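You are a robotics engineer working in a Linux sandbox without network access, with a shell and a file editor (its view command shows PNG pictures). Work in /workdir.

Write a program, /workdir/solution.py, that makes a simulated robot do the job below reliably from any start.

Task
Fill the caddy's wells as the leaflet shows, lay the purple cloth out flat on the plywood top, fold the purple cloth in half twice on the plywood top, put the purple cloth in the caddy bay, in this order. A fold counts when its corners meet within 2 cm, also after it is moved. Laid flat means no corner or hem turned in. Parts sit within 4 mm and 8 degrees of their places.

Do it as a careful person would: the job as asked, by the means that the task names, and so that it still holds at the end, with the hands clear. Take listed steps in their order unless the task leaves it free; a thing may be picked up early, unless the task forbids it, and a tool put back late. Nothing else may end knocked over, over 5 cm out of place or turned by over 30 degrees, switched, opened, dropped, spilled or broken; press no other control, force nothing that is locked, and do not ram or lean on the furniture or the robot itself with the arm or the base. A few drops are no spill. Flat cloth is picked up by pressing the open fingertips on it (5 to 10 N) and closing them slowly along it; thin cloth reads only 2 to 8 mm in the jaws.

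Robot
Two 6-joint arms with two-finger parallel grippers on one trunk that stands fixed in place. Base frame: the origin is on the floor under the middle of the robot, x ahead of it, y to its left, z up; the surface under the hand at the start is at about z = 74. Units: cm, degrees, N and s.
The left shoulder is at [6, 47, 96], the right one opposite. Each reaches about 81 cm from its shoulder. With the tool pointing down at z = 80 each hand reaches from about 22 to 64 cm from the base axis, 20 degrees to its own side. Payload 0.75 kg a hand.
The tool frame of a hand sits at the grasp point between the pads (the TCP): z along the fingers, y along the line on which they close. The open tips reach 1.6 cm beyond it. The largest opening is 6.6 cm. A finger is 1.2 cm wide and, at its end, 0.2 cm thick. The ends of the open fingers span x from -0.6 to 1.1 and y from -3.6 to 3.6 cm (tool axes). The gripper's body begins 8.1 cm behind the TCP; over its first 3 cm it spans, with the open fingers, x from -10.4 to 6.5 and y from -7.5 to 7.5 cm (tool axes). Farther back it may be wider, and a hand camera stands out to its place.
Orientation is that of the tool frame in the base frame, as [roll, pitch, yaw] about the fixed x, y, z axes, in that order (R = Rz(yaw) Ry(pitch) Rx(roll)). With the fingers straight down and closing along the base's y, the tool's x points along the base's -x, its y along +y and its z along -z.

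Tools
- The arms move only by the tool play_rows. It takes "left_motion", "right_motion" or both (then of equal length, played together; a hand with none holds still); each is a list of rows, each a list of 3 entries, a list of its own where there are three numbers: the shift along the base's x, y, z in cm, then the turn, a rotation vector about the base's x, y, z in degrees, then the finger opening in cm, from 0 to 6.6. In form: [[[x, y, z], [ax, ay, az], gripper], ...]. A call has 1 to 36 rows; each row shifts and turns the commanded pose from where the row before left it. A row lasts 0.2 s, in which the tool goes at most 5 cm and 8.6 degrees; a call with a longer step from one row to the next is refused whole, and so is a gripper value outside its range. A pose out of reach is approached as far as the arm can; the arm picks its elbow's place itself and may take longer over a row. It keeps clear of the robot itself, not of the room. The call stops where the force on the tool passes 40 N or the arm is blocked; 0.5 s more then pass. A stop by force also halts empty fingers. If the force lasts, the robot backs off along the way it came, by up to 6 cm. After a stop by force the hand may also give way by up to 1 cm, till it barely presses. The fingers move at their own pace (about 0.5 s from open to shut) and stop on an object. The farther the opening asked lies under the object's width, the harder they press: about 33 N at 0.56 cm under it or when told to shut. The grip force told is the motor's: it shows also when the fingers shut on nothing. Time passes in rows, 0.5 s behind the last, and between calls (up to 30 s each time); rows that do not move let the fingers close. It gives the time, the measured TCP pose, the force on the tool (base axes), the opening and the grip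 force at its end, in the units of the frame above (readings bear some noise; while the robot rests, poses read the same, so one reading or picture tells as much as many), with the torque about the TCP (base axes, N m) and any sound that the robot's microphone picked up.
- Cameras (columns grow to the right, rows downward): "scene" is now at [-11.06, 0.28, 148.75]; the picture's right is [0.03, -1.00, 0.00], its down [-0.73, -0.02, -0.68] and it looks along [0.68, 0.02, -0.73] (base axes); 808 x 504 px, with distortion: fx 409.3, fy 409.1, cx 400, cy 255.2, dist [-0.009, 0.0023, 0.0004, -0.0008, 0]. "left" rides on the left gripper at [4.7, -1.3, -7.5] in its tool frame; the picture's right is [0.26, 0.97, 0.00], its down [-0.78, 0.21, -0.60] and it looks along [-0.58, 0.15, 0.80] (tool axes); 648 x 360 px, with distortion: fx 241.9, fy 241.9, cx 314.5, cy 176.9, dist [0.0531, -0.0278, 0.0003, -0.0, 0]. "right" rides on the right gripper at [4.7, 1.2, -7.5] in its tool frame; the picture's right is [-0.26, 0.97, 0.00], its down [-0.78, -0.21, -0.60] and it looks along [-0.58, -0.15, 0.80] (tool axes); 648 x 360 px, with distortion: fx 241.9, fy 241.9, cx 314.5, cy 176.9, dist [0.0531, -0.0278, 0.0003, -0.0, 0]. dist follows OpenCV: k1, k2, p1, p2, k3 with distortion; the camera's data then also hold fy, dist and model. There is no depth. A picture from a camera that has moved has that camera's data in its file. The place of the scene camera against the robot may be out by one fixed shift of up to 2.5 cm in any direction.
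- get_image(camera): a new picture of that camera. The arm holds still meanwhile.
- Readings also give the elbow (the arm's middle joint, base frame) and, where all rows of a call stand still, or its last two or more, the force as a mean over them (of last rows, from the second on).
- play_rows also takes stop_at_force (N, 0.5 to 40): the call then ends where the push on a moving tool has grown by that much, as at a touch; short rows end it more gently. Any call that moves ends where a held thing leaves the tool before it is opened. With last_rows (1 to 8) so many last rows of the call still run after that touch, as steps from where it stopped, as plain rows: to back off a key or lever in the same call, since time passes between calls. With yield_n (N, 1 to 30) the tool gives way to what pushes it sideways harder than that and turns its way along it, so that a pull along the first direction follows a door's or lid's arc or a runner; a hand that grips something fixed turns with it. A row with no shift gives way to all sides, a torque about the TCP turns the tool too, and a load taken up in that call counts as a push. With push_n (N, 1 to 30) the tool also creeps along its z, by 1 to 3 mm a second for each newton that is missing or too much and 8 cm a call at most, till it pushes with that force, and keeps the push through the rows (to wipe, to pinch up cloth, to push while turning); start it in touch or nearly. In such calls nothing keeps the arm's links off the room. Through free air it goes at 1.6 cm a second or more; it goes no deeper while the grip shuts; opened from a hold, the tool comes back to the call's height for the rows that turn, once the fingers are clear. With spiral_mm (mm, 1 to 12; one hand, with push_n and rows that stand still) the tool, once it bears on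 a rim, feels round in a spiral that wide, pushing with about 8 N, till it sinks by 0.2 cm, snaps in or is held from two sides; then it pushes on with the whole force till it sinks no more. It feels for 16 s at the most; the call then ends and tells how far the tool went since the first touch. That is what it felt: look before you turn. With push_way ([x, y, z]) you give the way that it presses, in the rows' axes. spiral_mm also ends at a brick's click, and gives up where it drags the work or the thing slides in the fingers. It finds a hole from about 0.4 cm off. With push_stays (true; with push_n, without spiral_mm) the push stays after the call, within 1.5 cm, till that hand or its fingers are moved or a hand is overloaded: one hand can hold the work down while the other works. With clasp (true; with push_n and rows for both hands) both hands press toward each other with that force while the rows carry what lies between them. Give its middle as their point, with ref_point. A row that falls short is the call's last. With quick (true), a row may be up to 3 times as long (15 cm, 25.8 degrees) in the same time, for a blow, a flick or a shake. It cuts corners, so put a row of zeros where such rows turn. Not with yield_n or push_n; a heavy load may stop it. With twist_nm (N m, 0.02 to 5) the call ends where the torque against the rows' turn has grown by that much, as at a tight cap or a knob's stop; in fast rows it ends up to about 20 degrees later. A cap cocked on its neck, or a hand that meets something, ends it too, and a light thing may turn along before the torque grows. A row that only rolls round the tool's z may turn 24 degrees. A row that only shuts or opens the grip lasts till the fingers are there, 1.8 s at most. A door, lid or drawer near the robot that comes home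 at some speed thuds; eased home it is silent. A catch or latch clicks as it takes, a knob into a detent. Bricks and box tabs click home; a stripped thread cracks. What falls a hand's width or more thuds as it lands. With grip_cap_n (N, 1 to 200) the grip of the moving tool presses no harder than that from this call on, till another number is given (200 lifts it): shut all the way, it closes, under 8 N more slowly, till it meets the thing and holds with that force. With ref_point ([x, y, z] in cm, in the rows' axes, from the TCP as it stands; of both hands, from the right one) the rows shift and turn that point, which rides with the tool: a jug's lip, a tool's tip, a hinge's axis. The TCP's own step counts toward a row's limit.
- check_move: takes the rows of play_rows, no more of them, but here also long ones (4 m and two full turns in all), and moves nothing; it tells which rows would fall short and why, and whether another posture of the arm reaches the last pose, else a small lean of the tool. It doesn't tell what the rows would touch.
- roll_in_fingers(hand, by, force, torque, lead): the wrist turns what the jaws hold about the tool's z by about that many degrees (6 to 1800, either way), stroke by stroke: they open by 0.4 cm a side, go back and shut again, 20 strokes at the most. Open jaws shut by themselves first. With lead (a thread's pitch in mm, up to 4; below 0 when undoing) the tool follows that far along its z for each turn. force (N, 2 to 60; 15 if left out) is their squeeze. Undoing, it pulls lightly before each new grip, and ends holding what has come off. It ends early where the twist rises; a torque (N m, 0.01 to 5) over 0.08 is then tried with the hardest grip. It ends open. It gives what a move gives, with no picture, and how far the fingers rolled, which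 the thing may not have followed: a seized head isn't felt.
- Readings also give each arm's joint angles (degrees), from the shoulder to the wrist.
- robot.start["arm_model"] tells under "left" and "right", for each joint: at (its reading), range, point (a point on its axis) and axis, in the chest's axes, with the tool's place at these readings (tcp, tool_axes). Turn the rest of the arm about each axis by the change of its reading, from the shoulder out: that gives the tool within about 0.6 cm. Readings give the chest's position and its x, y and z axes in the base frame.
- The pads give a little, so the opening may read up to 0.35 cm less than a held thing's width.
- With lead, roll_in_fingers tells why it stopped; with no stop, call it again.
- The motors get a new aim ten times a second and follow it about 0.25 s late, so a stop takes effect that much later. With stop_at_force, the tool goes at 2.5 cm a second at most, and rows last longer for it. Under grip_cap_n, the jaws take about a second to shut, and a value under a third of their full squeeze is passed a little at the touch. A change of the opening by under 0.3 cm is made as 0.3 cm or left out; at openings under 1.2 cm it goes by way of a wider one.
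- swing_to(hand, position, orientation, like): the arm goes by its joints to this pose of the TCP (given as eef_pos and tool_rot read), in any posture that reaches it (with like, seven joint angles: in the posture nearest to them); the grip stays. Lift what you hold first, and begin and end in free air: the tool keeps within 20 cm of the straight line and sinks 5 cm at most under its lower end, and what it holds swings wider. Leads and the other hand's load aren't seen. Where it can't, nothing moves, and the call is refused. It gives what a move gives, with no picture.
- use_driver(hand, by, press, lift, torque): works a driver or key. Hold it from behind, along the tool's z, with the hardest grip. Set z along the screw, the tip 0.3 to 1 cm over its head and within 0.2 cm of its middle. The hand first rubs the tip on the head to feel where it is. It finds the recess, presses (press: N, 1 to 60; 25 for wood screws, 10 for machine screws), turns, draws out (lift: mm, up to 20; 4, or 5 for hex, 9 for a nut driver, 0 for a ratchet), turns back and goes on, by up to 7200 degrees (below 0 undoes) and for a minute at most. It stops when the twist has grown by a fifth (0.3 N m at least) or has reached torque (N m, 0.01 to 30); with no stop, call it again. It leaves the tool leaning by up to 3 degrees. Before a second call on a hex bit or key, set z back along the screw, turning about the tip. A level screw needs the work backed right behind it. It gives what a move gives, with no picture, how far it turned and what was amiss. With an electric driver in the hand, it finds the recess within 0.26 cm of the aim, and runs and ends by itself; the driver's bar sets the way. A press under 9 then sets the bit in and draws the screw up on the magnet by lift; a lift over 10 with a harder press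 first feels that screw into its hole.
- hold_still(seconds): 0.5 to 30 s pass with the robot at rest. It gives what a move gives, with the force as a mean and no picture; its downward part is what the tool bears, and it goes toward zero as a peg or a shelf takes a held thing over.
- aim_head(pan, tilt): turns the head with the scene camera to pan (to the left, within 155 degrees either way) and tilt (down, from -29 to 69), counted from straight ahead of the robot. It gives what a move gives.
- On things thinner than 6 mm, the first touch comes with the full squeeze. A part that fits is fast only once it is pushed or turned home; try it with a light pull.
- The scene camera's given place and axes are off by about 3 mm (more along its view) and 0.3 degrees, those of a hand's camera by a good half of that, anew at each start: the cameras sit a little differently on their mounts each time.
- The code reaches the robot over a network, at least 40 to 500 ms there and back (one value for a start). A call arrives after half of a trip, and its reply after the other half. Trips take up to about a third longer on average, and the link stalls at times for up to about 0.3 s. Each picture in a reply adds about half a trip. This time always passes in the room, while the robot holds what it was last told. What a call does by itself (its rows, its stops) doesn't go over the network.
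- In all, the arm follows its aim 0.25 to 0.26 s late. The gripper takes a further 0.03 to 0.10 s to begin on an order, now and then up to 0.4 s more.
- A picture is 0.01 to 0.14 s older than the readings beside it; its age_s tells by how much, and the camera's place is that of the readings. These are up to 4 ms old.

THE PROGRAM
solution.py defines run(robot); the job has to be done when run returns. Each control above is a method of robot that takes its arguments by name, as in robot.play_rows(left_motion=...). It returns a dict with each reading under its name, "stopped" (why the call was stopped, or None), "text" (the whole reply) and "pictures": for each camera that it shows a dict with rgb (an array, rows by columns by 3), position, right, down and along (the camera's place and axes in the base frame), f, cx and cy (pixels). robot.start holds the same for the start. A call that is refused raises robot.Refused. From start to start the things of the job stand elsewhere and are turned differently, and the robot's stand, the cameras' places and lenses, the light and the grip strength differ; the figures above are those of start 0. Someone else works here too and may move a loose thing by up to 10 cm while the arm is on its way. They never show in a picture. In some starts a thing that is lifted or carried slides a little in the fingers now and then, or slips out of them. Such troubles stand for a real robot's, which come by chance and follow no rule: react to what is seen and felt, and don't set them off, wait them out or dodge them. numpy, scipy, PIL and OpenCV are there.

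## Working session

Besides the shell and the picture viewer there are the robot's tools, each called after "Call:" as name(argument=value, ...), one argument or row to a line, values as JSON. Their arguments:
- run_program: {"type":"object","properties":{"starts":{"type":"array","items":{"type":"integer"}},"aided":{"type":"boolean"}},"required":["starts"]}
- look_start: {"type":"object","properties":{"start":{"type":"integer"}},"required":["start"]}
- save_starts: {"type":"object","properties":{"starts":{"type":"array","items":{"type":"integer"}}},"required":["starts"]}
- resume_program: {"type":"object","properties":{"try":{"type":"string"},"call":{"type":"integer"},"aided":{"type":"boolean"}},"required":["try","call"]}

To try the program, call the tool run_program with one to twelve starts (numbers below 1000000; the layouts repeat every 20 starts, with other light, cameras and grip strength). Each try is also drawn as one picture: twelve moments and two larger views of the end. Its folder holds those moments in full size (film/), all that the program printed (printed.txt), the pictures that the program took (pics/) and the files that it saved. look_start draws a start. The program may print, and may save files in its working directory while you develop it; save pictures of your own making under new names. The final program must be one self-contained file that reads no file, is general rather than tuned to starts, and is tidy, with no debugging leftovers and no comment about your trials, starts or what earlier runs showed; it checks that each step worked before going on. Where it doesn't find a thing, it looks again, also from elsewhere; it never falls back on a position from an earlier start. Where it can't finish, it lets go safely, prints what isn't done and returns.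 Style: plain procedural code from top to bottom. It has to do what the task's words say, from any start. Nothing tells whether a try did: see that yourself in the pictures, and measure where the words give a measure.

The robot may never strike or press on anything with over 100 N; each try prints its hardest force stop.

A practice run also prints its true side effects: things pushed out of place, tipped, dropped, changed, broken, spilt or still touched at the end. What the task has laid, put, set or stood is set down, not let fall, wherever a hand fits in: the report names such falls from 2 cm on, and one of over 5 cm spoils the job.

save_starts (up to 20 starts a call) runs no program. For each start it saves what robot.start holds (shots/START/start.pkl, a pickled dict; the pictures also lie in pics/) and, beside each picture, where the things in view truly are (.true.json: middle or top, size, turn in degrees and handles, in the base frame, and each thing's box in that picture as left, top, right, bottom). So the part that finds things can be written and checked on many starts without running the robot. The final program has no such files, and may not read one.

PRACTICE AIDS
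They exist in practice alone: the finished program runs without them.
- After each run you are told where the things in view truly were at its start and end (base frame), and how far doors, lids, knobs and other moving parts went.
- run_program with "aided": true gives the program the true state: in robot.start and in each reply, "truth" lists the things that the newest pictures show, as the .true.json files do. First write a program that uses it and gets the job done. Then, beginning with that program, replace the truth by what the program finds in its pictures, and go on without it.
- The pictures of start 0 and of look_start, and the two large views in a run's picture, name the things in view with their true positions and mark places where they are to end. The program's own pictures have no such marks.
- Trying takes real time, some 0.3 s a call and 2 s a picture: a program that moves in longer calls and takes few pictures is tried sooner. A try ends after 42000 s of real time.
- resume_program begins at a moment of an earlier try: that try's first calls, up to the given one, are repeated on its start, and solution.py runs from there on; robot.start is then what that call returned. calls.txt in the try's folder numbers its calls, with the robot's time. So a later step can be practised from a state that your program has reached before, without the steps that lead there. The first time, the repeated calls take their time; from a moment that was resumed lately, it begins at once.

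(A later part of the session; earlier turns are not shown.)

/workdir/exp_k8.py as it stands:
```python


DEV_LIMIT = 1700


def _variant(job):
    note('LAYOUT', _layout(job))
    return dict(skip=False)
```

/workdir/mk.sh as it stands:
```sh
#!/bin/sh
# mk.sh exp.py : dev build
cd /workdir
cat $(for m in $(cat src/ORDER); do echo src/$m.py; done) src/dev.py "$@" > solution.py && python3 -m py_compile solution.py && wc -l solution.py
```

```bash
cd /workdir && cat exp_k9.py; sed 's/skip=False/skip=True/' exp_k8.py > exp_k10.py && ./mk.sh exp_k10.py && timeout 500 python3 fake4.py 3 2>&1 | tail -50 | cut -c1-200; grep -E "FAULT|arch|lack|place" /tmp/log.txt | cut -c1-160 | head -70
```

```text
DEV_LIMIT = 1500


def _variant(job):
    note('LAYOUT', _layout(job))
    return dict(skip=True, flat=_layout(job) % 2 == 0)


def _state(job, tag):
    c = _corners(job)
    note('STATE', tag, 'sides', np.linalg.norm(c - np.roll(c, -1, 0), axis=1).round(1), 'diag', np.linalg.norm(c[:2, :2] - c[2:, :2], axis=1).round(1), 'z', (c[:, 2] - 74.1).round(1))


def _tip(job, tag, edge):
    hand_look(job, 'left')
    c = _corners(job)
    tip = c[np.argmax(c[:, 1])]
    f = fingertips(job, 'left')
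    note('TIP', tag, 'corner', tip - [f[0], edge, 74.1], 'fingers', f - [f[0], edge, 74], 'opening', job['left']['opening'])


def curl_up(job, x, edge):
    spot = np.array([x, edge])
    choices = [(0.3 * abs(lean - FACE_LEAN) + 0.1 * slant, lean, slant) for lean in range(45, 81, 5) for slant in (0, 10, 20)]
    attitude = (0, *easiest(job, choices, lambda lean, slant: [below_rim(job, spot, 4, -2.3, 0, lean, slant)]))
    cross_to(job, "left", below_rim(job, spot, 4, 2.5, *attitude), FACE_OPENING)
    move(job, "left", [below_rim(job, spot, 4, -2.3, *attitude)], step=2.5)
    arrive(job, {"left": below_rim(job, spot, 1.2, -2.3, *attitude)}, 0.25, 2, step=1.5)
    move(job, "left", [below_rim(job, spot, 0.1, -1.9, *attitude)], step=0.6, rest=1)
    _tip(job, 'under', edge)
    low = below_rim(job, spot, 1.0, 0.1, *attitude)
    move(job, "left", [below_rim(job, spot, 0.1, -0.6, *attitude), low], step=0.4, rest=1)
    _tip(job, 'wiped', edge)
    drift = face_pose(job, spot + [0, 1.0], 0.2, *attitude)[0] - low[0]
    play(job, "left", [(drift / 5, np.zeros(3), grip) for grip in (5.0, 4.0, 3.0, 2.0, 1.0)] + still_rows(0, 2), grip_cap_n=200)
    _tip(job, 'shut', edge)
    move(job, "left", [face_pose(job, spot + [0, 0.9], 0.1, 0, lean, attitude[2]) for lean in (40, 5)], step=1.0, rest=1)
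    _tip(job, 'stood', edge)
    set_grip(job, 'left', 3.0)
    pose = aimed_pose(job, 'left')
    move(job, 'left', [raised(pose, 3), raised(pose, 8)], rest=2)
    _tip(job, 'left', edge)
    resync(job, ['left'])


def dress_corner(job, outline, index):
    brought = bring_to_edge(job, outline, corner_of, job["facing"] + 90 * index)
    sight = brought and look_at_corner(job, brought[1], brought[0] + 180, (180, 165, 195))
    if sight:
        corner, inward, short, cam = sight
        edge = edge_in_hand(job, cam, corner[0], 3)
        shove(job, corner + 9.3 * direction(inward), wrap(inward + 90), wrap(-90 - inward), np.array([corner[0], edge - 2.3]), 2.3)
        curl_down(job, corner[0], edge)
        job["facing"] = 90.0 - 90 * index
        job["creases"][index] = max(job["creases"][index], min(4 + 16 * short, 30))
        if short > 0.6:
            for tolerance in (0.2, 0.3, 0.5, 0.7):
                again = look_at_corner(job, np.array([corner[0], edge + 1]), -90, (180, 165, 195))
                if again is None:
                    note('UNSEEN')
                    if tolerance > 0.25: break
                    shove(job, np.array([corner[0], edge - 5]), 0, 0, np.array([corner[0], edge - 10]))
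                    continue
                corner, inward, short, cam = again
                edge = edge_in_hand(job, cam, corner[0], 3)
                note('OVERHANG', corner[1] - edge, inward, short)
                if abs(corner[1] - edge - 2.1) < tolerance:
                    curl_up(job, corner[0], edge)
                    look_at_corner(job, np.array([corner[0], edge + 1]), -90, (180, 165, 195))
                    break
                shove(job, corner + 7 * direction(inward), wrap(inward + 90), wrap(-90 - inward), np.array([corner[0], edge + 2.1 - 7]))
        outline = look_at_cloth(job)
    if sight and outline is not None:
        opposite = outline[np.argmin(outline[:, 1])]
        start = opposite + 4 * unit(middle_of(outline) - opposite)
        slide(job, start, start - [0, 12])


_full_run = run


def run(robot):
    global DEV_LIMIT, forget_corners
    if robot.start['t'] < 1:
        return _full_run(robot)
    robot = _Spy(robot)
    first = robot.hold_still(seconds=0.5)
    job = resumed(robot)
    job['v'] = dict(skip=True, flat=True)
    take_readings(job, first)
    for hand in HANDS:
        forget_command(job, hand)
    DEV_LIMIT = job['time'] + 600
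    outline = look_at_cloth(job)
    _state(job, 'before')
    forget_corners(job)
    job['facing'] = 90.0
    dress_corner(job, outline, 0)
    look_at_cloth(job)
    _state(job, 'after')
    forget_corners = lambda job: None
    flat = lay_flat(job, folding_place(job))
    if flat:
        fold_twice(job, *flat)
3235 solution.py
find_caddy 0.0 
folding_place 0.0 (array([33.35768536, 23.56275905]), 0.0, np.float64(15.520900779476962))
hang_and_lay 17.2 [65.5 55. ]
slide 9.8 None
slide 7.8 None
slide 8.4 None
slide 8.4 None
slide 8.2 None
slide 8.2 None
slide 8.2 None
slide 8.2 None
slide 8.6 None
slide 8.2 None
slide 8.2 None
slide 8.2 None
slide 8.2 None
slide 9.6 None
slide 9.0 None
slide 9.0 None
slide 9.0 None
slide 9.0 None
slide 9.0 None
slide 9.0 None
slide 9.0 None
slide 9.2 None
slide 9.2 None
slide 8.6 None
slide 8.6 None
fold_once 38.8 True
shove 11.8 None
fold_again 36.8 (array([36.80810725, 49.60679581]), np.float64(0.8691029676701344), array([15.00634608, 15.        ]))
shove 11.6 None
shove 12.4 None
shove 9.4 None
put_in_bay 67.8 True
slide 9.8 None
Done.
{('left', 'things'): (1.1, [36.0, 11.0, 76.0]), ('left', 'caddy'): (0.7, [30.0, 1.0, 77.0]), ('left', 'margin'): (1.3, [36.0, 74.0, 75.0]), ('right', 'things'): (0.9, [29.0, 11.0, 77.0]), ('right', 'c
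[19 29 1] lack 50.37 11.64 (array([45.11310472, 45.24067345]), np.float64(44.0)) [0, 0, 0, 0] [0, 0, 0, 0]
[25 43 2] arch cost 1.05 8.52
[27 46 2] FAULT 1 1.59 [0, 0, 0, 0] [0, 0, 0, 0]
[89 157 7] arch cost 1.05 8.52
[91 160 7] FAULT 1 1.64 [0, 0, 0, 0] [0, 0, 0, 0]
[153 275 12] arch cost 0.83 14.59
[155 278 12] FAULT 1 0.1 [0, 0, 0, 0] [0, 0, 0, 0]
[155 278 12] arch cost 0.85 14.7
[159 286 12] FLAPS arched left tip [44.8, 35.7, 74.6] hold 1.2 A[13.4, -0.2, 0.0] B[16.9, 9.1, 0.0] C[14.3, -0.3, 3.4] D[-1.8, 3.5, 0.0] top 80.2
[164 295 12] arch cost 164.99 -10.08
[164 295 12] arch cost 2.61 2.48
[166 299 12] FAULT 0 0.05 [0, 1, 0, 0] [0, 1, 0, 0]
[166 299 12] arch cost 2.61 2.19
[170 311 12] FLAPS arched left tip [45.5, 13.0, 74.6] hold 1.2 A[16.2, -2.6, 0.0] B[6.9, 0.9, 0.0] C[16.4, -1.7, 3.4] D[12.5, -17.8, 0.0] top 80.2
[175 321 12] arch cost 164.99 -10.08
[175 321 12] arch cost 98.15 -8.93
[175 321 12] lack 0.0 0.0 (array([34.03068121, 24.00117451]), np.float64(2.0)) [1, 1, 0, 0] [1, 1, 0, 0]
[181 333 13] arch cost 164.99 -10.08
[181 333 13] arch cost 98.15 -8.93
[181 333 13] lack 0.0 0.0 (array([34.03068121, 24.00117451]), np.float64(2.0)) [1, 1, 0, 0] [1, 1, 0, 0]
[187 345 14] arch cost 164.99 -10.08
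[187 345 14] arch cost 98.15 -8.93
[187 345 14] lack 0.0 0.0 (array([34.03068121, 24.00117451]), np.float64(2.0)) [1, 1, 0, 0] [1, 1, 0, 0]
[193 356 14] arch cost 164.99 -10.08
[193 356 14] arch cost 98.15 -8.93
[193 356 14] lack 0.0 0.0 (array([34.03068121, 24.00117451]), np.float64(2.0)) [1, 1, 0, 0] [1, 1, 0, 0]
[199 368 15] arch cost 164.99 -10.08
[199 368 15] arch cost 98.15 -8.93
[199 368 15] lack 0.0 0.0 (array([34.03068121, 24.00117451]), np.float64(2.0)) [1, 1, 0, 0] [1, 1, 0, 0]
```

Call:
run_program(
  starts=[200,205,214,215,217,218,211,208,209,203,201,207],
  aided=true,
)

```text
start 200: the program ran to its end; ended at 787 s after 372 calls; force stops 0; side effects: none; picture: runs/064_start200/film.png
truly, at the start (base frame, cm): wax tin middle [55.3, -43.1, 76.4], turned 98.0 degrees; pocket lube can middle [37.5, -25.8, 79.6], turned -174.0 degrees; tyre sealant bottle middle [45.8, -27.6, 78.6], turned 15.0 degrees; chrome polish bottle middle [60.4, -29.5, 78.9], turned -147.0 degrees; visor spray bottle middle [39.7, -39.2, 79.0], turned 44.0 degrees; touch-up paint bottle middle [24.1, -35.3, 77.4], turned 37.0 degrees; spare bulb case middle [54.1, -33.9, 76.9], turned -157.0 degrees; purple cloth middle [45.8, 27.7, 75.6], its own corners [[41.9, 27.5, 74.1], [43.1, 16.3, 74.1], [39.7, 25.5, 74.1], [56.3, 39.9, 74.6]], 29% lying open; plywood top top [56.0, 0.0, 74.0], turned -90.0 degrees; caddy bay top [34.6, -10.0, 74.4], turned -90.0 degrees; care kit caddy middle [41.0, -10.0, 75.5], turned -90.0 degrees
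truly, at the end (base frame, cm): wax tin middle [55.3, -43.1, 76.4], turned 98.0 degrees; pocket lube can middle [37.5, -25.8, 79.6], turned -174.0 degrees; tyre sealant bottle middle [45.8, -27.6, 78.6], turned 15.0 degrees; chrome polish bottle middle [60.4, -29.5, 78.9], turned -147.0 degrees; visor spray bottle middle [39.7, -39.2, 79.0], turned 44.0 degrees; touch-up paint bottle middle [24.1, -35.3, 77.4], turned 37.0 degrees; spare bulb case middle [54.1, -33.9, 76.9], turned -157.0 degrees; purple cloth middle [34.4, -10.5, 74.9], its own corners [[28.1, -3.0, 74.5], [28.0, -3.1, 74.7], [28.6, -3.2, 76.0], [27.1, -3.8, 74.5]], 26% lying open; plywood top top [56.0, 0.0, 74.0], turned -90.0 degrees; caddy bay top [34.6, -10.0, 74.4], turned -90.0 degrees
Done.

start 205: the program ran to its end; ended at 592 s after 283 calls; force stops 1, the hardest at 43 N; side effects: none; picture: runs/064_start205/film.png
truly, at the start (base frame, cm): wax tin middle [28.1, -33.2, 76.4], turned -1.0 degrees; pocket lube can middle [34.9, -23.2, 79.6], turned -101.0 degrees; tyre sealant bottle middle [59.3, -11.7, 78.6], turned -112.0 degrees; chrome polish bottle middle [25.5, -23.9, 78.9], turned 4.0 degrees; visor spray bottle middle [49.7, -35.4, 79.0], turned -97.0 degrees; touch-up paint bottle middle [43.9, -26.3, 77.4], turned -35.0 degrees; spare bulb case middle [29.7, -47.8, 76.9], turned -41.0 degrees; purple cloth middle [37.9, 32.3, 75.9], its own corners [[33.6, 32.7, 74.1], [38.7, 24.6, 74.1], [31.8, 29.0, 77.5], [44.4, 43.9, 74.1]], 21% lying open; plywood top top [51.0, 5.0, 74.0], turned -90.0 degrees; caddy bay top [29.6, -5.0, 74.4], turned -90.0 degrees; care kit caddy middle [36.0, -5.0, 75.5], turned -90.0 degrees
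truly, at the end (base frame, cm): wax tin middle [28.1, -33.2, 76.4], turned -1.0 degrees; pocket lube can middle [34.9, -23.2, 79.6], turned -101.0 degrees; tyre sealant bottle middle [59.3, -11.7, 78.6], turned -112.0 degrees; chrome polish bottle middle [25.5, -23.9, 78.9], turned 4.0 degrees; visor spray bottle middle [49.7, -35.4, 79.0], turned -97.0 degrees; touch-up paint bottle middle [43.9, -26.3, 77.4], turned -35.0 degrees; spare bulb case middle [29.7, -47.8, 76.9], turned -41.0 degrees; purple cloth middle [29.1, -4.9, 74.8], its own corners [[22.6, 2.5, 75.1], [22.7, 2.2, 74.5], [22.9, 2.1, 74.7], [22.7, 2.6, 74.6]], 26% lying open; plywood top top [51.0, 5.0, 74.0], turned -90.0 degrees; caddy bay top [29.5, -4.8, 74.4], turned -90.0 degrees
Done.

start 214: the program ran to its end; ended at 492 s after 247 calls; force stops 0; side effects: none; picture: runs/064_start214/film.png
truly, at the start (base frame, cm): wax tin middle [38.1, -29.2, 76.4], turned -86.0 degrees; pocket lube can middle [67.7, -15.8, 79.6], turned -152.0 degrees; tyre sealant bottle middle [35.8, -20.9, 78.6], turned -5.0 degrees; chrome polish bottle middle [47.1, -25.3, 78.9], turned -21.0 degrees; visor spray bottle middle [43.5, -41.8, 79.0], turned 27.0 degrees; touch-up paint bottle middle [53.7, -27.8, 77.4], turned 153.0 degrees; spare bulb case middle [62.6, -31.8, 76.9], turned 59.0 degrees; purple cloth middle [48.6, 28.3, 75.6], its own corners [[44.6, 28.3, 74.1], [47.7, 19.1, 74.1], [42.1, 28.6, 74.1], [57.6, 41.9, 74.4]], 26% lying open; plywood top top [61.0, 5.0, 74.0], turned -90.0 degrees; caddy bay top [39.6, -5.0, 74.4], turned -90.0 degrees; care kit caddy middle [46.0, -5.0, 75.5], turned -90.0 degrees
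truly, at the end (base frame, cm): wax tin middle [38.1, -29.2, 76.4], turned -86.0 degrees; pocket lube can middle [67.7, -15.8, 79.6], turned -152.0 degrees; tyre sealant bottle middle [35.8, -20.9, 78.6], turned -5.0 degrees; chrome polish bottle middle [47.1, -25.3, 78.9], turned -21.0 degrees; visor spray bottle middle [43.5, -41.8, 79.0], turned 27.0 degrees; touch-up paint bottle middle [53.7, -27.8, 77.4], turned 153.0 degrees; spare bulb case middle [62.6, -31.8, 76.9], turned 59.0 degrees; purple cloth middle [39.3, -5.0, 74.8], its own corners [[32.9, 2.3, 74.8], [32.6, 1.4, 75.3], [32.9, 2.4, 74.5], [32.5, 2.5, 74.7]], 27% lying open; plywood top top [61.0, 5.0, 74.0], turned -90.0 degrees; caddy bay top [39.6, -5.0, 74.4], turned -90.0 degrees
Done.

start 215: the program ran to its end; ended at 946 s after 401 calls; force stops 1, the hardest at 48 N; side effects: none; picture: runs/064_start215/film.png
truly, at the start (base frame, cm): wax tin middle [23.5, -53.4, 76.4], turned 83.0 degrees; pocket lube can middle [28.8, -39.9, 79.6], turned -173.0 degrees; tyre sealant bottle middle [49.7, -50.3, 78.6], turned 140.0 degrees; chrome polish bottle middle [44.2, -39.8, 78.9], turned -99.0 degrees; visor spray bottle middle [51.2, -35.8, 79.0], turned 10.0 degrees; touch-up paint bottle middle [27.0, -30.3, 77.4], turned -88.0 degrees; spare bulb case middle [55.4, -43.7, 76.9], turned -121.0 degrees; purple cloth middle [36.0, 13.9, 76.1], its own corners [[31.0, 13.5, 74.1], [34.5, 4.4, 74.1], [29.8, 14.0, 76.4], [45.7, 21.8, 74.1]], 19% lying open; plywood top top [51.0, -5.0, 74.0], turned -90.0 degrees; caddy bay top [29.6, -15.0, 74.4], turned -90.0 degrees; care kit caddy middle [36.0, -15.0, 75.5], turned -90.0 degrees; leaflet middle [71.9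, -16.2, 87.3], turned -87.0 degrees
truly, at the end (base frame, cm): wax tin middle [23.5, -53.4, 76.4], turned 83.0 degrees; pocket lube can middle [28.8, -39.9, 79.6], turned -173.0 degrees; tyre sealant bottle middle [49.7, -50.3, 78.6], turned 140.0 degrees; chrome polish bottle middle [44.2, -39.8, 78.9], turned -99.0 degrees; visor spray bottle middle [51.2, -35.8, 79.0], turned 10.0 degrees; touch-up paint bottle middle [27.0, -30.3, 77.4], turned -88.0 degrees; spare bulb case middle [55.4, -43.7, 76.9], turned -121.0 degrees; purple cloth middle [29.0, -15.2, 74.8], its own corners [[22.7, -8.2, 74.7], [22.6, -8.1, 74.5], [21.8, -8.7, 75.1], [22.0, -8.2, 75.1]], 26% lying open; plywood top top [51.0, -5.0, 74.0], turned -90.0 degrees; caddy bay top [29.6, -15.0, 74.4], turned -90.0 degrees
Done.

start 217: the program ran to its end; ended at 596 s after 289 calls; force stops 0; side effects: none; picture: runs/064_start217/film.png
truly, at the start (base frame, cm): wax tin middle [42.2, -42.9, 76.4], turned -150.0 degrees; pocket lube can middle [56.7, -42.7, 79.6], turned -146.0 degrees; tyre sealant bottle middle [36.6, -27.1, 78.6], turned -162.0 degrees; chrome polish bottle middle [76.3, -35.7, 78.9], turned -2.0 degrees; visor spray bottle middle [59.5, -27.8, 79.0], turned 173.0 degrees; touch-up paint bottle middle [48.5, -23.7, 77.4], turned 178.0 degrees; spare bulb case middle [65.2, -35.0, 76.9], turned 164.0 degrees; purple cloth middle [47.9, 20.8, 76.0], its own corners [[43.1, 20.3, 74.1], [46.3, 9.6, 74.3], [41.8, 19.6, 77.4], [55.8, 31.4, 74.3]], 22% lying open; plywood top top [66.0, 0.0, 74.0], turned -90.0 degrees; caddy bay top [44.6, -10.0, 74.4], turned -90.0 degrees; care kit caddy middle [51.0, -10.0, 75.5], turned -90.0 degrees
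truly, at the end (base frame, cm): wax tin middle [42.2, -42.9, 76.4], turned -150.0 degrees; pocket lube can middle [56.7, -42.7, 79.6], turned -146.0 degrees; tyre sealant bottle middle [36.6, -27.1, 78.6], turned -162.0 degrees; chrome polish bottle middle [76.3, -35.7, 78.9], turned -2.0 degrees; visor spray bottle middle [59.5, -27.8, 79.0], turned 173.0 degrees; touch-up paint bottle middle [48.3, -23.0, 76.7], turned 179.0 degrees; spare bulb case middle [65.2, -35.0, 76.9], turned 164.0 degrees; purple cloth middle [44.3, -10.2, 74.8], its own corners [[37.7, -3.0, 75.5], [37.6, -2.7, 74.9], [38.1, -2.8, 74.7], [38.1, -2.7, 74.5]], 26% lying open; plywood top top [66.0, 0.0, 74.0], turned -90.0 degrees; caddy bay top [44.6, -10.0, 74.4], turned -90.0 degrees
Done.

start 218: the program ran to its end; ended at 565 s after 254 calls; force stops 0; side effects: none; picture: runs/064_start218/film.png
truly, at the start (base frame, cm): wax tin middle [36.2, -29.8, 76.4], turned 157.0 degrees; pocket lube can middle [59.9, -31.0, 79.6], turned 56.0 degrees; tyre sealant bottle middle [30.1, -38.7, 78.6], turned -171.0 degrees; chrome polish bottle middle [46.1, -25.4, 78.9], turned 155.0 degrees; visor spray bottle middle [40.3, -46.6, 79.0], turned 10.0 degrees; touch-up paint bottle middle [51.7, -42.7, 77.4], turned -109.0 degrees; spare bulb case middle [26.8, -28.5, 76.9], turned -141.0 degrees; purple cloth middle [43.3, 26.2, 76.3], its own corners [[39.0, 26.8, 74.1], [43.6, 17.8, 74.1], [36.3, 22.4, 78.3], [51.3, 37.2, 74.1]], 22% lying open; plywood top top [56.0, 0.0, 74.0], turned -90.0 degrees; caddy bay top [34.6, -10.0, 74.4], turned -90.0 degrees; care kit caddy middle [41.0, -10.0, 75.5], turned -90.0 degrees
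truly, at the end (base frame, cm): wax tin middle [36.2, -29.8, 76.4], turned 157.0 degrees; pocket lube can middle [59.9, -31.0, 79.6], turned 56.0 degrees; tyre sealant bottle middle [30.1, -38.7, 78.6], turned -171.0 degrees; chrome polish bottle middle [46.1, -25.4, 78.9], turned 155.0 degrees; visor spray bottle middle [40.3, -46.6, 79.0], turned 10.0 degrees; touch-up paint bottle middle [51.7, -42.7, 77.4], turned -109.0 degrees; spare bulb case middle [26.8, -28.5, 76.9], turned -141.0 degrees; purple cloth middle [34.4, -10.1, 74.8], its own corners [[28.0, -2.9, 75.1], [27.4, -3.8, 75.7], [27.8, -2.6, 74.5], [27.7, -2.9, 75.0]], 27% lying open; plywood top top [56.0, 0.0, 74.0], turned -90.0 degrees; caddy bay top [34.6, -10.0, 74.4], turned -90.0 degrees
Done.

start 211: the program ran to its end; ended at 781 s after 350 calls; force stops 0; side effects: none; picture: runs/064_start211/film.png
truly, at the start (base frame, cm): wax tin middle [44.6, -42.5, 76.4], turned 159.0 degrees; pocket lube can middle [58.5, -22.7, 79.6], turned 136.0 degrees; tyre sealant bottle middle [36.4, -25.2, 78.6], turned -156.0 degrees; chrome polish bottle middle [62.5, -32.9, 78.9], turned -100.0 degrees; visor spray bottle middle [46.1, -26.4, 79.0], turned 90.0 degrees; touch-up paint bottle middle [49.5, -20.0, 77.4], turned 116.0 degrees; spare bulb case middle [50.8, -32.9, 76.9], turned 134.0 degrees; purple cloth middle [46.6, 36.1, 76.4], its own corners [[42.0, 35.8, 74.1], [47.1, 29.5, 74.1], [40.1, 33.8, 74.1], [45.8, 48.7, 74.1]], 20% lying open; plywood top top [61.0, 5.0, 74.0], turned -90.0 degrees; caddy bay top [39.6, -5.0, 74.4], turned -90.0 degrees; care kit caddy middle [46.0, -5.0, 75.5], turned -90.0 degrees
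truly, at the end (base frame, cm): wax tin middle [44.6, -42.5, 76.4], turned 159.0 degrees; pocket lube can middle [58.5, -22.7, 79.6], turned 136.0 degrees; tyre sealant bottle middle [36.4, -25.2, 78.6], turned -156.0 degrees; chrome polish bottle middle [62.5, -32.9, 78.9], turned -100.0 degrees; visor spray bottle middle [46.1, -26.4, 79.0], turned 90.0 degrees; touch-up paint bottle middle [49.5, -20.0, 77.4], turned 116.0 degrees; spare bulb case middle [50.8, -32.9, 76.9], turned 134.0 degrees; purple cloth middle [39.0, -5.3, 74.9], its own corners [[32.8, 2.1, 74.5], [32.4, 1.6, 75.0], [32.4, 2.0, 74.7], [32.4, 1.7, 74.6]], 26% lying open; plywood top top [61.0, 5.0, 74.0], turned -90.0 degrees; caddy bay top [39.6, -5.0, 74.4], turned -90.0 degrees
Done.

start 208: the program ran to its end; ended at 724 s after 329 calls; force stops 0; side effects: none; picture: runs/064_start208/film.png
truly, at the start (base frame, cm): wax tin middle [39.9, -30.1, 76.4], turned -152.0 degrees; pocket lube can middle [73.6, -28.4, 79.6], turned -55.0 degrees; tyre sealant bottle middle [58.9, -24.6, 78.6], turned -64.0 degrees; chrome polish bottle middle [48.8, -26.7, 78.9], turned 54.0 degrees; visor spray bottle middle [40.3, -21.2, 79.0], turned -109.0 degrees; touch-up paint bottle middle [72.2, -20.5, 77.4], turned 179.0 degrees; spare bulb case middle [48.1, -43.5, 76.9], turned 43.0 degrees; purple cloth middle [52.5, 27.5, 76.3], its own corners [[48.2, 27.2, 74.1], [55.1, 20.8, 74.1], [49.6, 23.5, 80.8], [50.2, 41.1, 74.1]], 21% lying open; plywood top top [61.0, 5.0, 74.0], turned -90.0 degrees; caddy bay top [39.6, -5.0, 74.4], turned -90.0 degrees; care kit caddy middle [46.0, -5.0, 75.5], turned -90.0 degrees
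truly, at the end (base frame, cm): wax tin middle [39.9, -30.1, 76.4], turned -152.0 degrees; pocket lube can middle [73.6, -28.4, 79.6], turned -55.0 degrees; tyre sealant bottle middle [58.9, -24.6, 78.6], turned -64.0 degrees; chrome polish bottle middle [48.8, -26.7, 78.9], turned 54.0 degrees; visor spray bottle middle [40.3, -21.2, 79.0], turned -109.0 degrees; touch-up paint bottle middle [72.2, -20.5, 77.4], turned 179.0 degrees; spare bulb case middle [48.1, -43.5, 76.9], turned 43.0 degrees; purple cloth middle [39.7, -5.4, 74.8], its own corners [[33.2, 2.1, 74.6], [33.2, 1.9, 74.8], [33.2, 1.2, 76.0], [33.4, 2.0, 74.5]], 26% lying open; plywood top top [61.0, 5.0, 74.0], turned -90.0 degrees; caddy bay top [39.6, -5.0, 74.4], turned -90.0 degrees
Done.

start 209: the program ran to its end; ended at 636 s after 315 calls; force stops 0; side effects: none; picture: runs/064_start209/film.png
truly, at the start (base frame, cm): wax tin middle [53.9, -26.1, 76.4], turned -19.0 degrees; pocket lube can middle [64.7, -21.3, 79.6], turned 82.0 degrees; tyre sealant bottle middle [43.3, -37.4, 78.6], turned -103.0 degrees; chrome polish bottle middle [33.3, -38.2, 78.9], turned 72.0 degrees; visor spray bottle middle [58.5, -33.6, 79.0], turned -166.0 degrees; touch-up paint bottle middle [44.7, -22.2, 77.4], turned 95.0 degrees; spare bulb case middle [33.8, -28.1, 76.9], turned -171.0 degrees; purple cloth middle [46.6, 23.2, 75.9], its own corners [[42.4, 23.7, 74.1], [46.7, 16.7, 74.1], [42.5, 20.7, 74.8], [56.2, 34.4, 75.0]], 21% lying open; plywood top top [61.0, 5.0, 74.0], turned -90.0 degrees; caddy bay top [39.6, -5.0, 74.4], turned -90.0 degrees; care kit caddy middle [46.0, -5.0, 75.5], turned -90.0 degrees
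truly, at the end (base frame, cm): wax tin middle [53.9, -26.1, 76.4], turned -19.0 degrees; pocket lube can middle [64.7, -21.3, 79.6], turned 82.0 degrees; tyre sealant bottle middle [43.3, -37.4, 78.6], turned -103.0 degrees; chrome polish bottle middle [33.3, -38.2, 78.9], turned 72.0 degrees; visor spray bottle middle [58.5, -33.6, 79.0], turned -166.0 degrees; touch-up paint bottle middle [44.7, -22.2, 77.4], turned 95.0 degrees; spare bulb case middle [33.8, -28.1, 76.9], turned -171.0 degrees; purple cloth middle [39.3, -4.9, 74.8], its own corners [[32.5, 1.8, 75.2], [32.9, 2.3, 74.5], [32.7, 2.7, 74.7], [32.5, 2.1, 74.7]], 27% lying open; plywood top top [61.0, 5.0, 74.0], turned -90.0 degrees; caddy bay top [39.6, -5.0, 74.4], turned -90.0 degrees
Done.

start 203: the program ran to its end; ended at 816 s after 352 calls; force stops 1, the hardest at 50 N; side effects: none; picture: runs/064_start203/film.png
truly, at the start (base frame, cm): wax tin middle [57.4, -27.3, 76.4], turned 2.0 degrees; pocket lube can middle [41.8, -40.7, 79.6], turned 141.0 degrees; tyre sealant bottle middle [28.7, -23.2, 78.6], turned -77.0 degrees; chrome polish bottle middle [49.5, -27.7, 78.9], turned -168.0 degrees; visor spray bottle middle [26.0, -30.8, 79.0], turned -125.0 degrees; touch-up paint bottle middle [44.4, -20.7, 77.4], turned -94.0 degrees; spare bulb case middle [27.0, -37.5, 76.9], turned 156.0 degrees; purple cloth middle [39.1, 26.7, 76.2], its own corners [[34.0, 25.9, 74.1], [38.4, 16.9, 74.1], [33.3, 25.3, 77.5], [47.1, 34.5, 74.1]], 20% lying open; plywood top top [51.0, 5.0, 74.0], turned -90.0 degrees; caddy bay top [29.6, -5.0, 74.4], turned -90.0 degrees; care kit caddy middle [36.0, -5.0, 75.5], turned -90.0 degrees; leaflet middle [70.7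, 2.0, 87.3], turned -83.0 degrees
truly, at the end (base frame, cm): wax tin middle [57.4, -27.3, 76.4], turned 2.0 degrees; pocket lube can middle [41.8, -40.7, 79.6], turned 141.0 degrees; tyre sealant bottle middle [28.7, -23.2, 78.6], turned -77.0 degrees; chrome polish bottle middle [49.5, -27.7, 78.9], turned -168.0 degrees; visor spray bottle middle [26.0, -30.8, 79.0], turned -125.0 degrees; touch-up paint bottle middle [44.4, -20.7, 77.4], turned -94.0 degrees; spare bulb case middle [27.0, -37.5, 76.9], turned 156.0 degrees; purple cloth middle [29.2, -5.3, 75.0], its own corners [[22.3, 0.8, 75.2], [21.8, 2.5, 75.0], [22.4, 1.1, 74.6], [24.5, 2.2, 74.5]], 26% lying open; plywood top top [51.0, 5.0, 74.0], turned -90.0 degrees; caddy bay top [29.6, -5.0, 74.4], turned -90.0 degrees
Done.

start 201: the program ran to its end; ended at 499 s after 241 calls; force stops 0; side effects: none; picture: runs/064_start201/film.png
truly, at the start (base frame, cm): wax tin middle [49.6, -29.5, 76.4], turned -86.0 degrees; pocket lube can middle [69.6, -33.7, 79.6], turned -148.0 degrees; tyre sealant bottle middle [36.4, -26.4, 78.6], turned -109.0 degrees; chrome polish bottle middle [53.6, -41.4, 78.9], turned -84.0 degrees; visor spray bottle middle [41.5, -46.8, 79.0], turned -127.0 degrees; touch-up paint bottle middle [40.9, -34.1, 77.4], turned -115.0 degrees; spare bulb case middle [65.3, -26.2, 76.9], turned -170.0 degrees; purple cloth middle [45.6, 29.3, 76.3], its own corners [[40.9, 27.5, 74.1], [48.2, 20.4, 74.1], [40.1, 25.0, 78.2], [50.5, 41.7, 74.3]], 21% lying open; plywood top top [66.0, 0.0, 74.0], turned -90.0 degrees; caddy bay top [44.6, -10.0, 74.4], turned -90.0 degrees; care kit caddy middle [51.0, -10.0, 75.5], turned -90.0 degrees
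truly, at the end (base frame, cm): wax tin middle [49.6, -29.5, 76.4], turned -86.0 degrees; pocket lube can middle [69.6, -33.7, 79.6], turned -148.0 degrees; tyre sealant bottle middle [36.4, -26.4, 78.6], turned -109.0 degrees; chrome polish bottle middle [53.6, -41.4, 78.9], turned -84.0 degrees; visor spray bottle middle [41.5, -46.8, 79.0], turned -127.0 degrees; touch-up paint bottle middle [40.9, -34.1, 77.4], turned -115.0 degrees; spare bulb case middle [65.3, -26.2, 76.9], turned -170.0 degrees; purple cloth middle [44.5, -10.4, 74.8], its own corners [[37.6, -3.4, 75.6], [37.7, -3.5, 74.5], [37.7, -3.8, 74.8], [37.7, -3.1, 74.8]], 25% lying open; plywood top top [66.0, 0.0, 74.0], turned -90.0 degrees; caddy bay top [44.6, -10.0, 74.4], turned -90.0 degrees
Done.

start 207: the program ran to its end; ended at 1111 s after 559 calls; force stops 2, the hardest at 61 N; side effects: none; picture: runs/064_start207/film.png
truly, at the start (base frame, cm): wax tin middle [64.3, -21.5, 76.4], turned -116.0 degrees; pocket lube can middle [44.5, -26.3, 79.6], turned 109.0 degrees; tyre sealant bottle middle [23.4, -43.3, 78.6], turned 64.0 degrees; chrome polish bottle middle [44.2, -39.4, 78.9], turned -116.0 degrees; visor spray bottle middle [35.0, -20.8, 79.0], turned -67.0 degrees; touch-up paint bottle middle [36.5, -29.7, 77.4], turned 4.0 degrees; spare bulb case middle [22.9, -28.9, 76.9], turned -113.0 degrees; purple cloth middle [36.8, 22.0, 76.5], its own corners [[32.2, 20.3, 74.1], [37.4, 11.9, 74.1], [31.1, 18.4, 77.7], [40.7, 33.4, 74.1]], 20% lying open; plywood top top [51.0, 5.0, 74.0], turned -90.0 degrees; caddy bay top [29.6, -5.0, 74.4], turned -90.0 degrees; care kit caddy middle [36.0, -5.0, 75.5], turned -90.0 degrees; leaflet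 middle [68.5, 5.8, 87.3], turned -94.0 degrees
truly, at the end (base frame, cm): wax tin middle [64.3, -21.5, 76.4], turned -116.0 degrees; pocket lube can middle [44.5, -26.3, 79.6], turned 109.0 degrees; tyre sealant bottle middle [23.4, -43.3, 78.6], turned 64.0 degrees; chrome polish bottle middle [44.2, -39.4, 78.9], turned -116.0 degrees; visor spray bottle middle [35.0, -20.8, 79.0], turned -67.0 degrees; touch-up paint bottle middle [36.5, -29.7, 77.4], turned 4.0 degrees; spare bulb case middle [22.9, -28.9, 76.9], turned -113.0 degrees; purple cloth middle [29.7, -4.3, 74.8], its own corners [[23.0, -1.3, 76.8], [23.2, 5.0, 75.8], [23.1, 5.0, 76.4], [23.5, -0.9, 75.5]], 31% lying open; plywood top top [51.0, 5.0, 74.0], turned -90.0 degrees; caddy bay top [29.6, -4.9, 74.4], turned -90.0 degrees
Not done: the corners of the cloth in the bay may not meet
```

```bash
cd /workdir; python3 t113.py 064 | cut -c1-220; python3 t110.py 064 | cut -c1-200; grep -h STOPPED runs/064_*/log.txt | cut -c1-220
```

```text
200 R(-1.3  0.9) L( 1.2 -1.2) | x -0.6 -0.4 -1.2 y  0.5  1.1  1.5 z  0.0  0.0  1.3 2.9/2.6* | x -0.5 -0.4 -1.0 y  0.4  0.3  0.2 z  0.0  0.2  1.5 2.2/1.6*
201 R( 0.1 -0.2) L( 0.1 -0.5) | x  0.0 -0.2 -0.4 y -0.1  0.9  1.0 z  0.2  0.0  0.8 1.3/1.2  | x -0.0 -0.0  0.1 y -0.1  0.6  0.2 z  0.1  0.1  0.9 1.1/0.7 
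203 R( 1.9 -1.5) L( 1.0  0.9) | x  1.0  1.1  0.3 y -0.5  2.2  1.1 z  0.0  0.4  0.8 2.7/2.7* | x  1.1  1.7  1.2 y -0.5  0.8 -0.8 z  0.0  0.5  0.7 2.8/2.7*
205 R(-0.1 -0.3) L( 0.3 -0.7) | x -0.1  0.0  0.0 y -0.1  0.8  1.1 z  0.1 -0.1  0.4 1.2/1.2  | x -0.1  0.1  0.2 y -0.1  0.4  0.3 z  0.1  0.0  0.5 0.7/0.5 
207 R( 0.3  0.2) L(-0.2 -1.1) | x  0.2 -0.8 -0.6 y  0.0  2.8  3.5 z  0.0  0.3  1.8 4.1/3.6* | x  0.1 -0.3  0.2 y  0.0 -5.9 -6.3 z  0.3 -0.6  0.7 6.4/6.3*
208 R( 0.3  0.1) L( 0.4 -0.5) | x  0.1 -0.2 -0.4 y  0.0  0.5  0.3 z  0.1  0.0  1.6 1.8/0.6  | x  0.1  0.1  0.1 y  0.0 -0.2 -0.9 z  0.0  0.2  1.5 1.7/0.9 
209 R( 0.3  0.2) L( 0.0 -0.8) | x  0.1  0.2 -0.1 y  0.1 -0.1  0.1 z  0.1  0.3  0.6 0.7/0.4  | x  0.1  0.3  0.3 y  0.2 -0.4 -0.7 z  0.1  0.1  0.6 1.0/0.9 
211 R( 0.0 -0.6) L( 0.2 -0.6) | x  0.0  0.4  0.1 y -0.1  0.6  1.1 z  0.1  0.1  0.2 1.2/1.2  | x  0.2  0.2  0.2 y -0.2  0.1 -0.3 z  0.0  0.2  0.5 0.8/0.6 
214 R( 0.1 -0.3) L( 0.3 -0.4) | x  0.0 -0.3 -0.6 y -0.0  0.1 -0.3 z  0.0  0.1  1.2 1.4/0.7  | x  0.2 -0.2  0.1 y  0.1 -0.1 -1.0 z  0.1  0.2  0.7 1.3/1.1 
215 R(-0.1 -0.1) L( 0.1 -0.3) | x -0.0  0.6  0.6 y -0.0  1.0  1.1 z  0.1  0.3  0.5 1.3/1.3  | x -0.1  0.6  0.8 y -0.0 -0.0 -0.5 z  0.1  0.5  0.5 1.2/1.0 
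217 R( 0.0 -0.1) L( 0.3 -0.6) | x  0.0  0.4  0.2 y -0.1  0.5  0.5 z  0.1  0.3  1.0 1.2/0.7  | x -0.0  0.5  0.4 y -0.0  0.1 -0.2 z  0.1  0.3  0.9 1.1/0.5 
218 R(-0.1 -0.7) L( 0.0 -0.2) | x -0.0 -0.3 -0.0 y -0.1  0.2  0.0 z  0.2  0.4  0.9 1.1/0.5  | x  0.1 -0.2  0.4 y -0.2 -0.2 -1.1 z  0.2  0.3  1.0 1.7/1.3 
12 fail 3D 3 2D 3 [1.33 1.19 1.24 0.98]
200 over 1.8 depth 1.5 2.6 right -27.2 -28.1 | laid: lower -0.2 -1.1 upper -1.7 -1.6 | f2 y 1.1 1.5 z 0.0 1.3 x -0.4 -1.2 hold 0.24 0.24 drift [0.03, -0.02] z 1.7
201 over 2.0 depth 1.4 1.9 right -27.7 -27.4 | laid: lower -1.1 -0.7 upper -1.9 -2.1 | f2 y 0.9 1.0 z 0.2 1.0 x -0.2 -0.4 hold 0.24 0.24 drift [-0.02, -0.0] z 1.6
203 over 1.9 depth 1.8 0.8 right -28.7 -27.2 | laid: lower -1.5 -0.4 upper -2.9 -1.7 | f2 y 2.2 1.1 z 0.4 0.8 x 1.1 0.3 hold 0.25 0.22 drift [0.06, -0.04] z 1.7
205 over 2.0 depth 0.8 1.7 right -27.8 -27.5 | laid: lower -1.0 -0.7 upper -1.7 -1.9 | f2 y 0.8 1.1 z 0.0 0.5 x 0.0 0.0 hold 0.26 0.23 drift [0.02, -0.0] z 1.8
207 over 1.7 depth -0.7 0.7 right -28.8 -28.9 | laid: lower 1.2 1.1 upper -1.3 -2.2 | f2 y 2.8 3.5 z 0.4 1.8 x -0.8 -0.6 hold 0.31 0.25 drift [-0.3, -1.09] z 1.5
208 over 2.0 depth 1.0 1.8 right -27.9 -28.0 | laid: lower -1.3 -1.4 upper -1.6 -1.0 | f2 y 0.5 0.3 z 0.1 1.7 x -0.2 -0.4 hold 0.25 0.25 drift [0.04, -0.03] z 1.6
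209 over 1.7 depth 0.2 1.4 right -27.9 -28.1 | laid: lower -0.5 -0.7 upper -0.5 -1.1 | f2 y -0.1 0.1 z 0.4 0.7 x 0.2 -0.1 hold 0.28 0.28 drift [0.06, -0.01] z 1.5
211 over 1.9 depth 1.0 1.6 right -28.1 -27.4 | laid: lower -1.2 -0.9 upper -1.5 -1.7 | f2 y 0.6 1.1 z 0.2 0.3 x 0.4 0.1 hold 0.25 0.25 drift [-0.05, -0.01] z 1.6
214 over 2.0 depth 1.4 1.7 right -28.0 -27.6 | laid: lower -1.5 -1.4 upper -1.5 -1.1 | f2 y 0.1 -0.3 z 0.2 1.3 x -0.3 -0.6 hold 0.22 0.22 drift [0.01, -0.01] z 1.5
215 over 1.9 depth 1.3 1.5 right -28.0 -27.9 | laid: lower -0.6 -0.5 upper -1.4 -1.6 | f2 y 1.0 1.1 z 0.4 0.6 x 0.6 0.6 hold 0.32 0.29 drift [0.28, -0.0] z 1.6
217 over 2.1 depth 0.4 1.0 right -28.9 -28.8 | laid: lower -1.6 -1.4 upper -1.9 -1.8 | f2 y 0.5 0.5 z 0.4 1.1 x 0.4 0.2 hold 0.33 0.22 drift [0.01, 0.01] z 1.7
218 over 2.0 depth 1.1 1.3 right -28.2 -27.5 | laid: lower -1.8 -1.5 upper -1.9 -1.4 | f2 y 0.2 0.0 z 0.6 1.1 x -0.3 -0.0 hold 0.22 0.22 drift [-0.0, 0.01] z 1.7
[  1.93   0.93   1.5  -28.1  -27.87  -0.92  -0.8   -1.65  -1.6    0.88
   0.9    0.28   1.02   0.05  -0.18]
[0.11 0.66 0.5  0.47 0.52 0.79 0.68 0.53 0.37 0.79 0.95 0.18 0.44 0.49
 0.46]
[130 267 332] STOPPED ['left'] out of reach [(array([63.7, 31.7, 75.7]), array([-20.1,   6.5,  17.5]))]
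[143 340 492] STOPPED ['left'] stopped in row 4 (left hand): the force on the tool passed its limit at 50 N (the readings [(array([34.8, 49.2, 76.4]), array([-2.6, -1.1,  1.5]))]
[116 250 406] STOPPED ['left'] stopped in row 4 (left hand): the force on the tool passed its limit at 43 N (the readings [(array([34.9, 39.6, 76.1]), array([-4.2,  1.4,  1.3]))]
[51 100 116] STOPPED ['left'] stopped in row 6 (left hand): the force on the tool passed its limit at 50 N (the readings [(array([36.6, 50.1, 76.4]), array([-0.5,  0.7, -0.9]))]
[323 629 971] STOPPED ['left'] out of reach [(array([66.4, 45.9, 76.3]), array([14.2, -2.2, 14.7]))]
[330 642 981] STOPPED ['left'] stopped in row 4 (left hand): the force on the tool passed its limit at 61 N (the readings [(array([32.4, 46.4, 76.3]), array([-5.3,  0.4,  0.2]))]
[128 324 437] STOPPED ['left'] stopped in row 4 (left hand): the force on the tool passed its limit at 48 N (the readings [(array([34.1, 38.2, 76. ]), array([-2. ,  0.6,  2. ]))]
[171 344 511] STOPPED ['left'] out of reach [(array([65.4, 38.2, 76. ]), array([-5.7,  2.6, 15.8]))]
```

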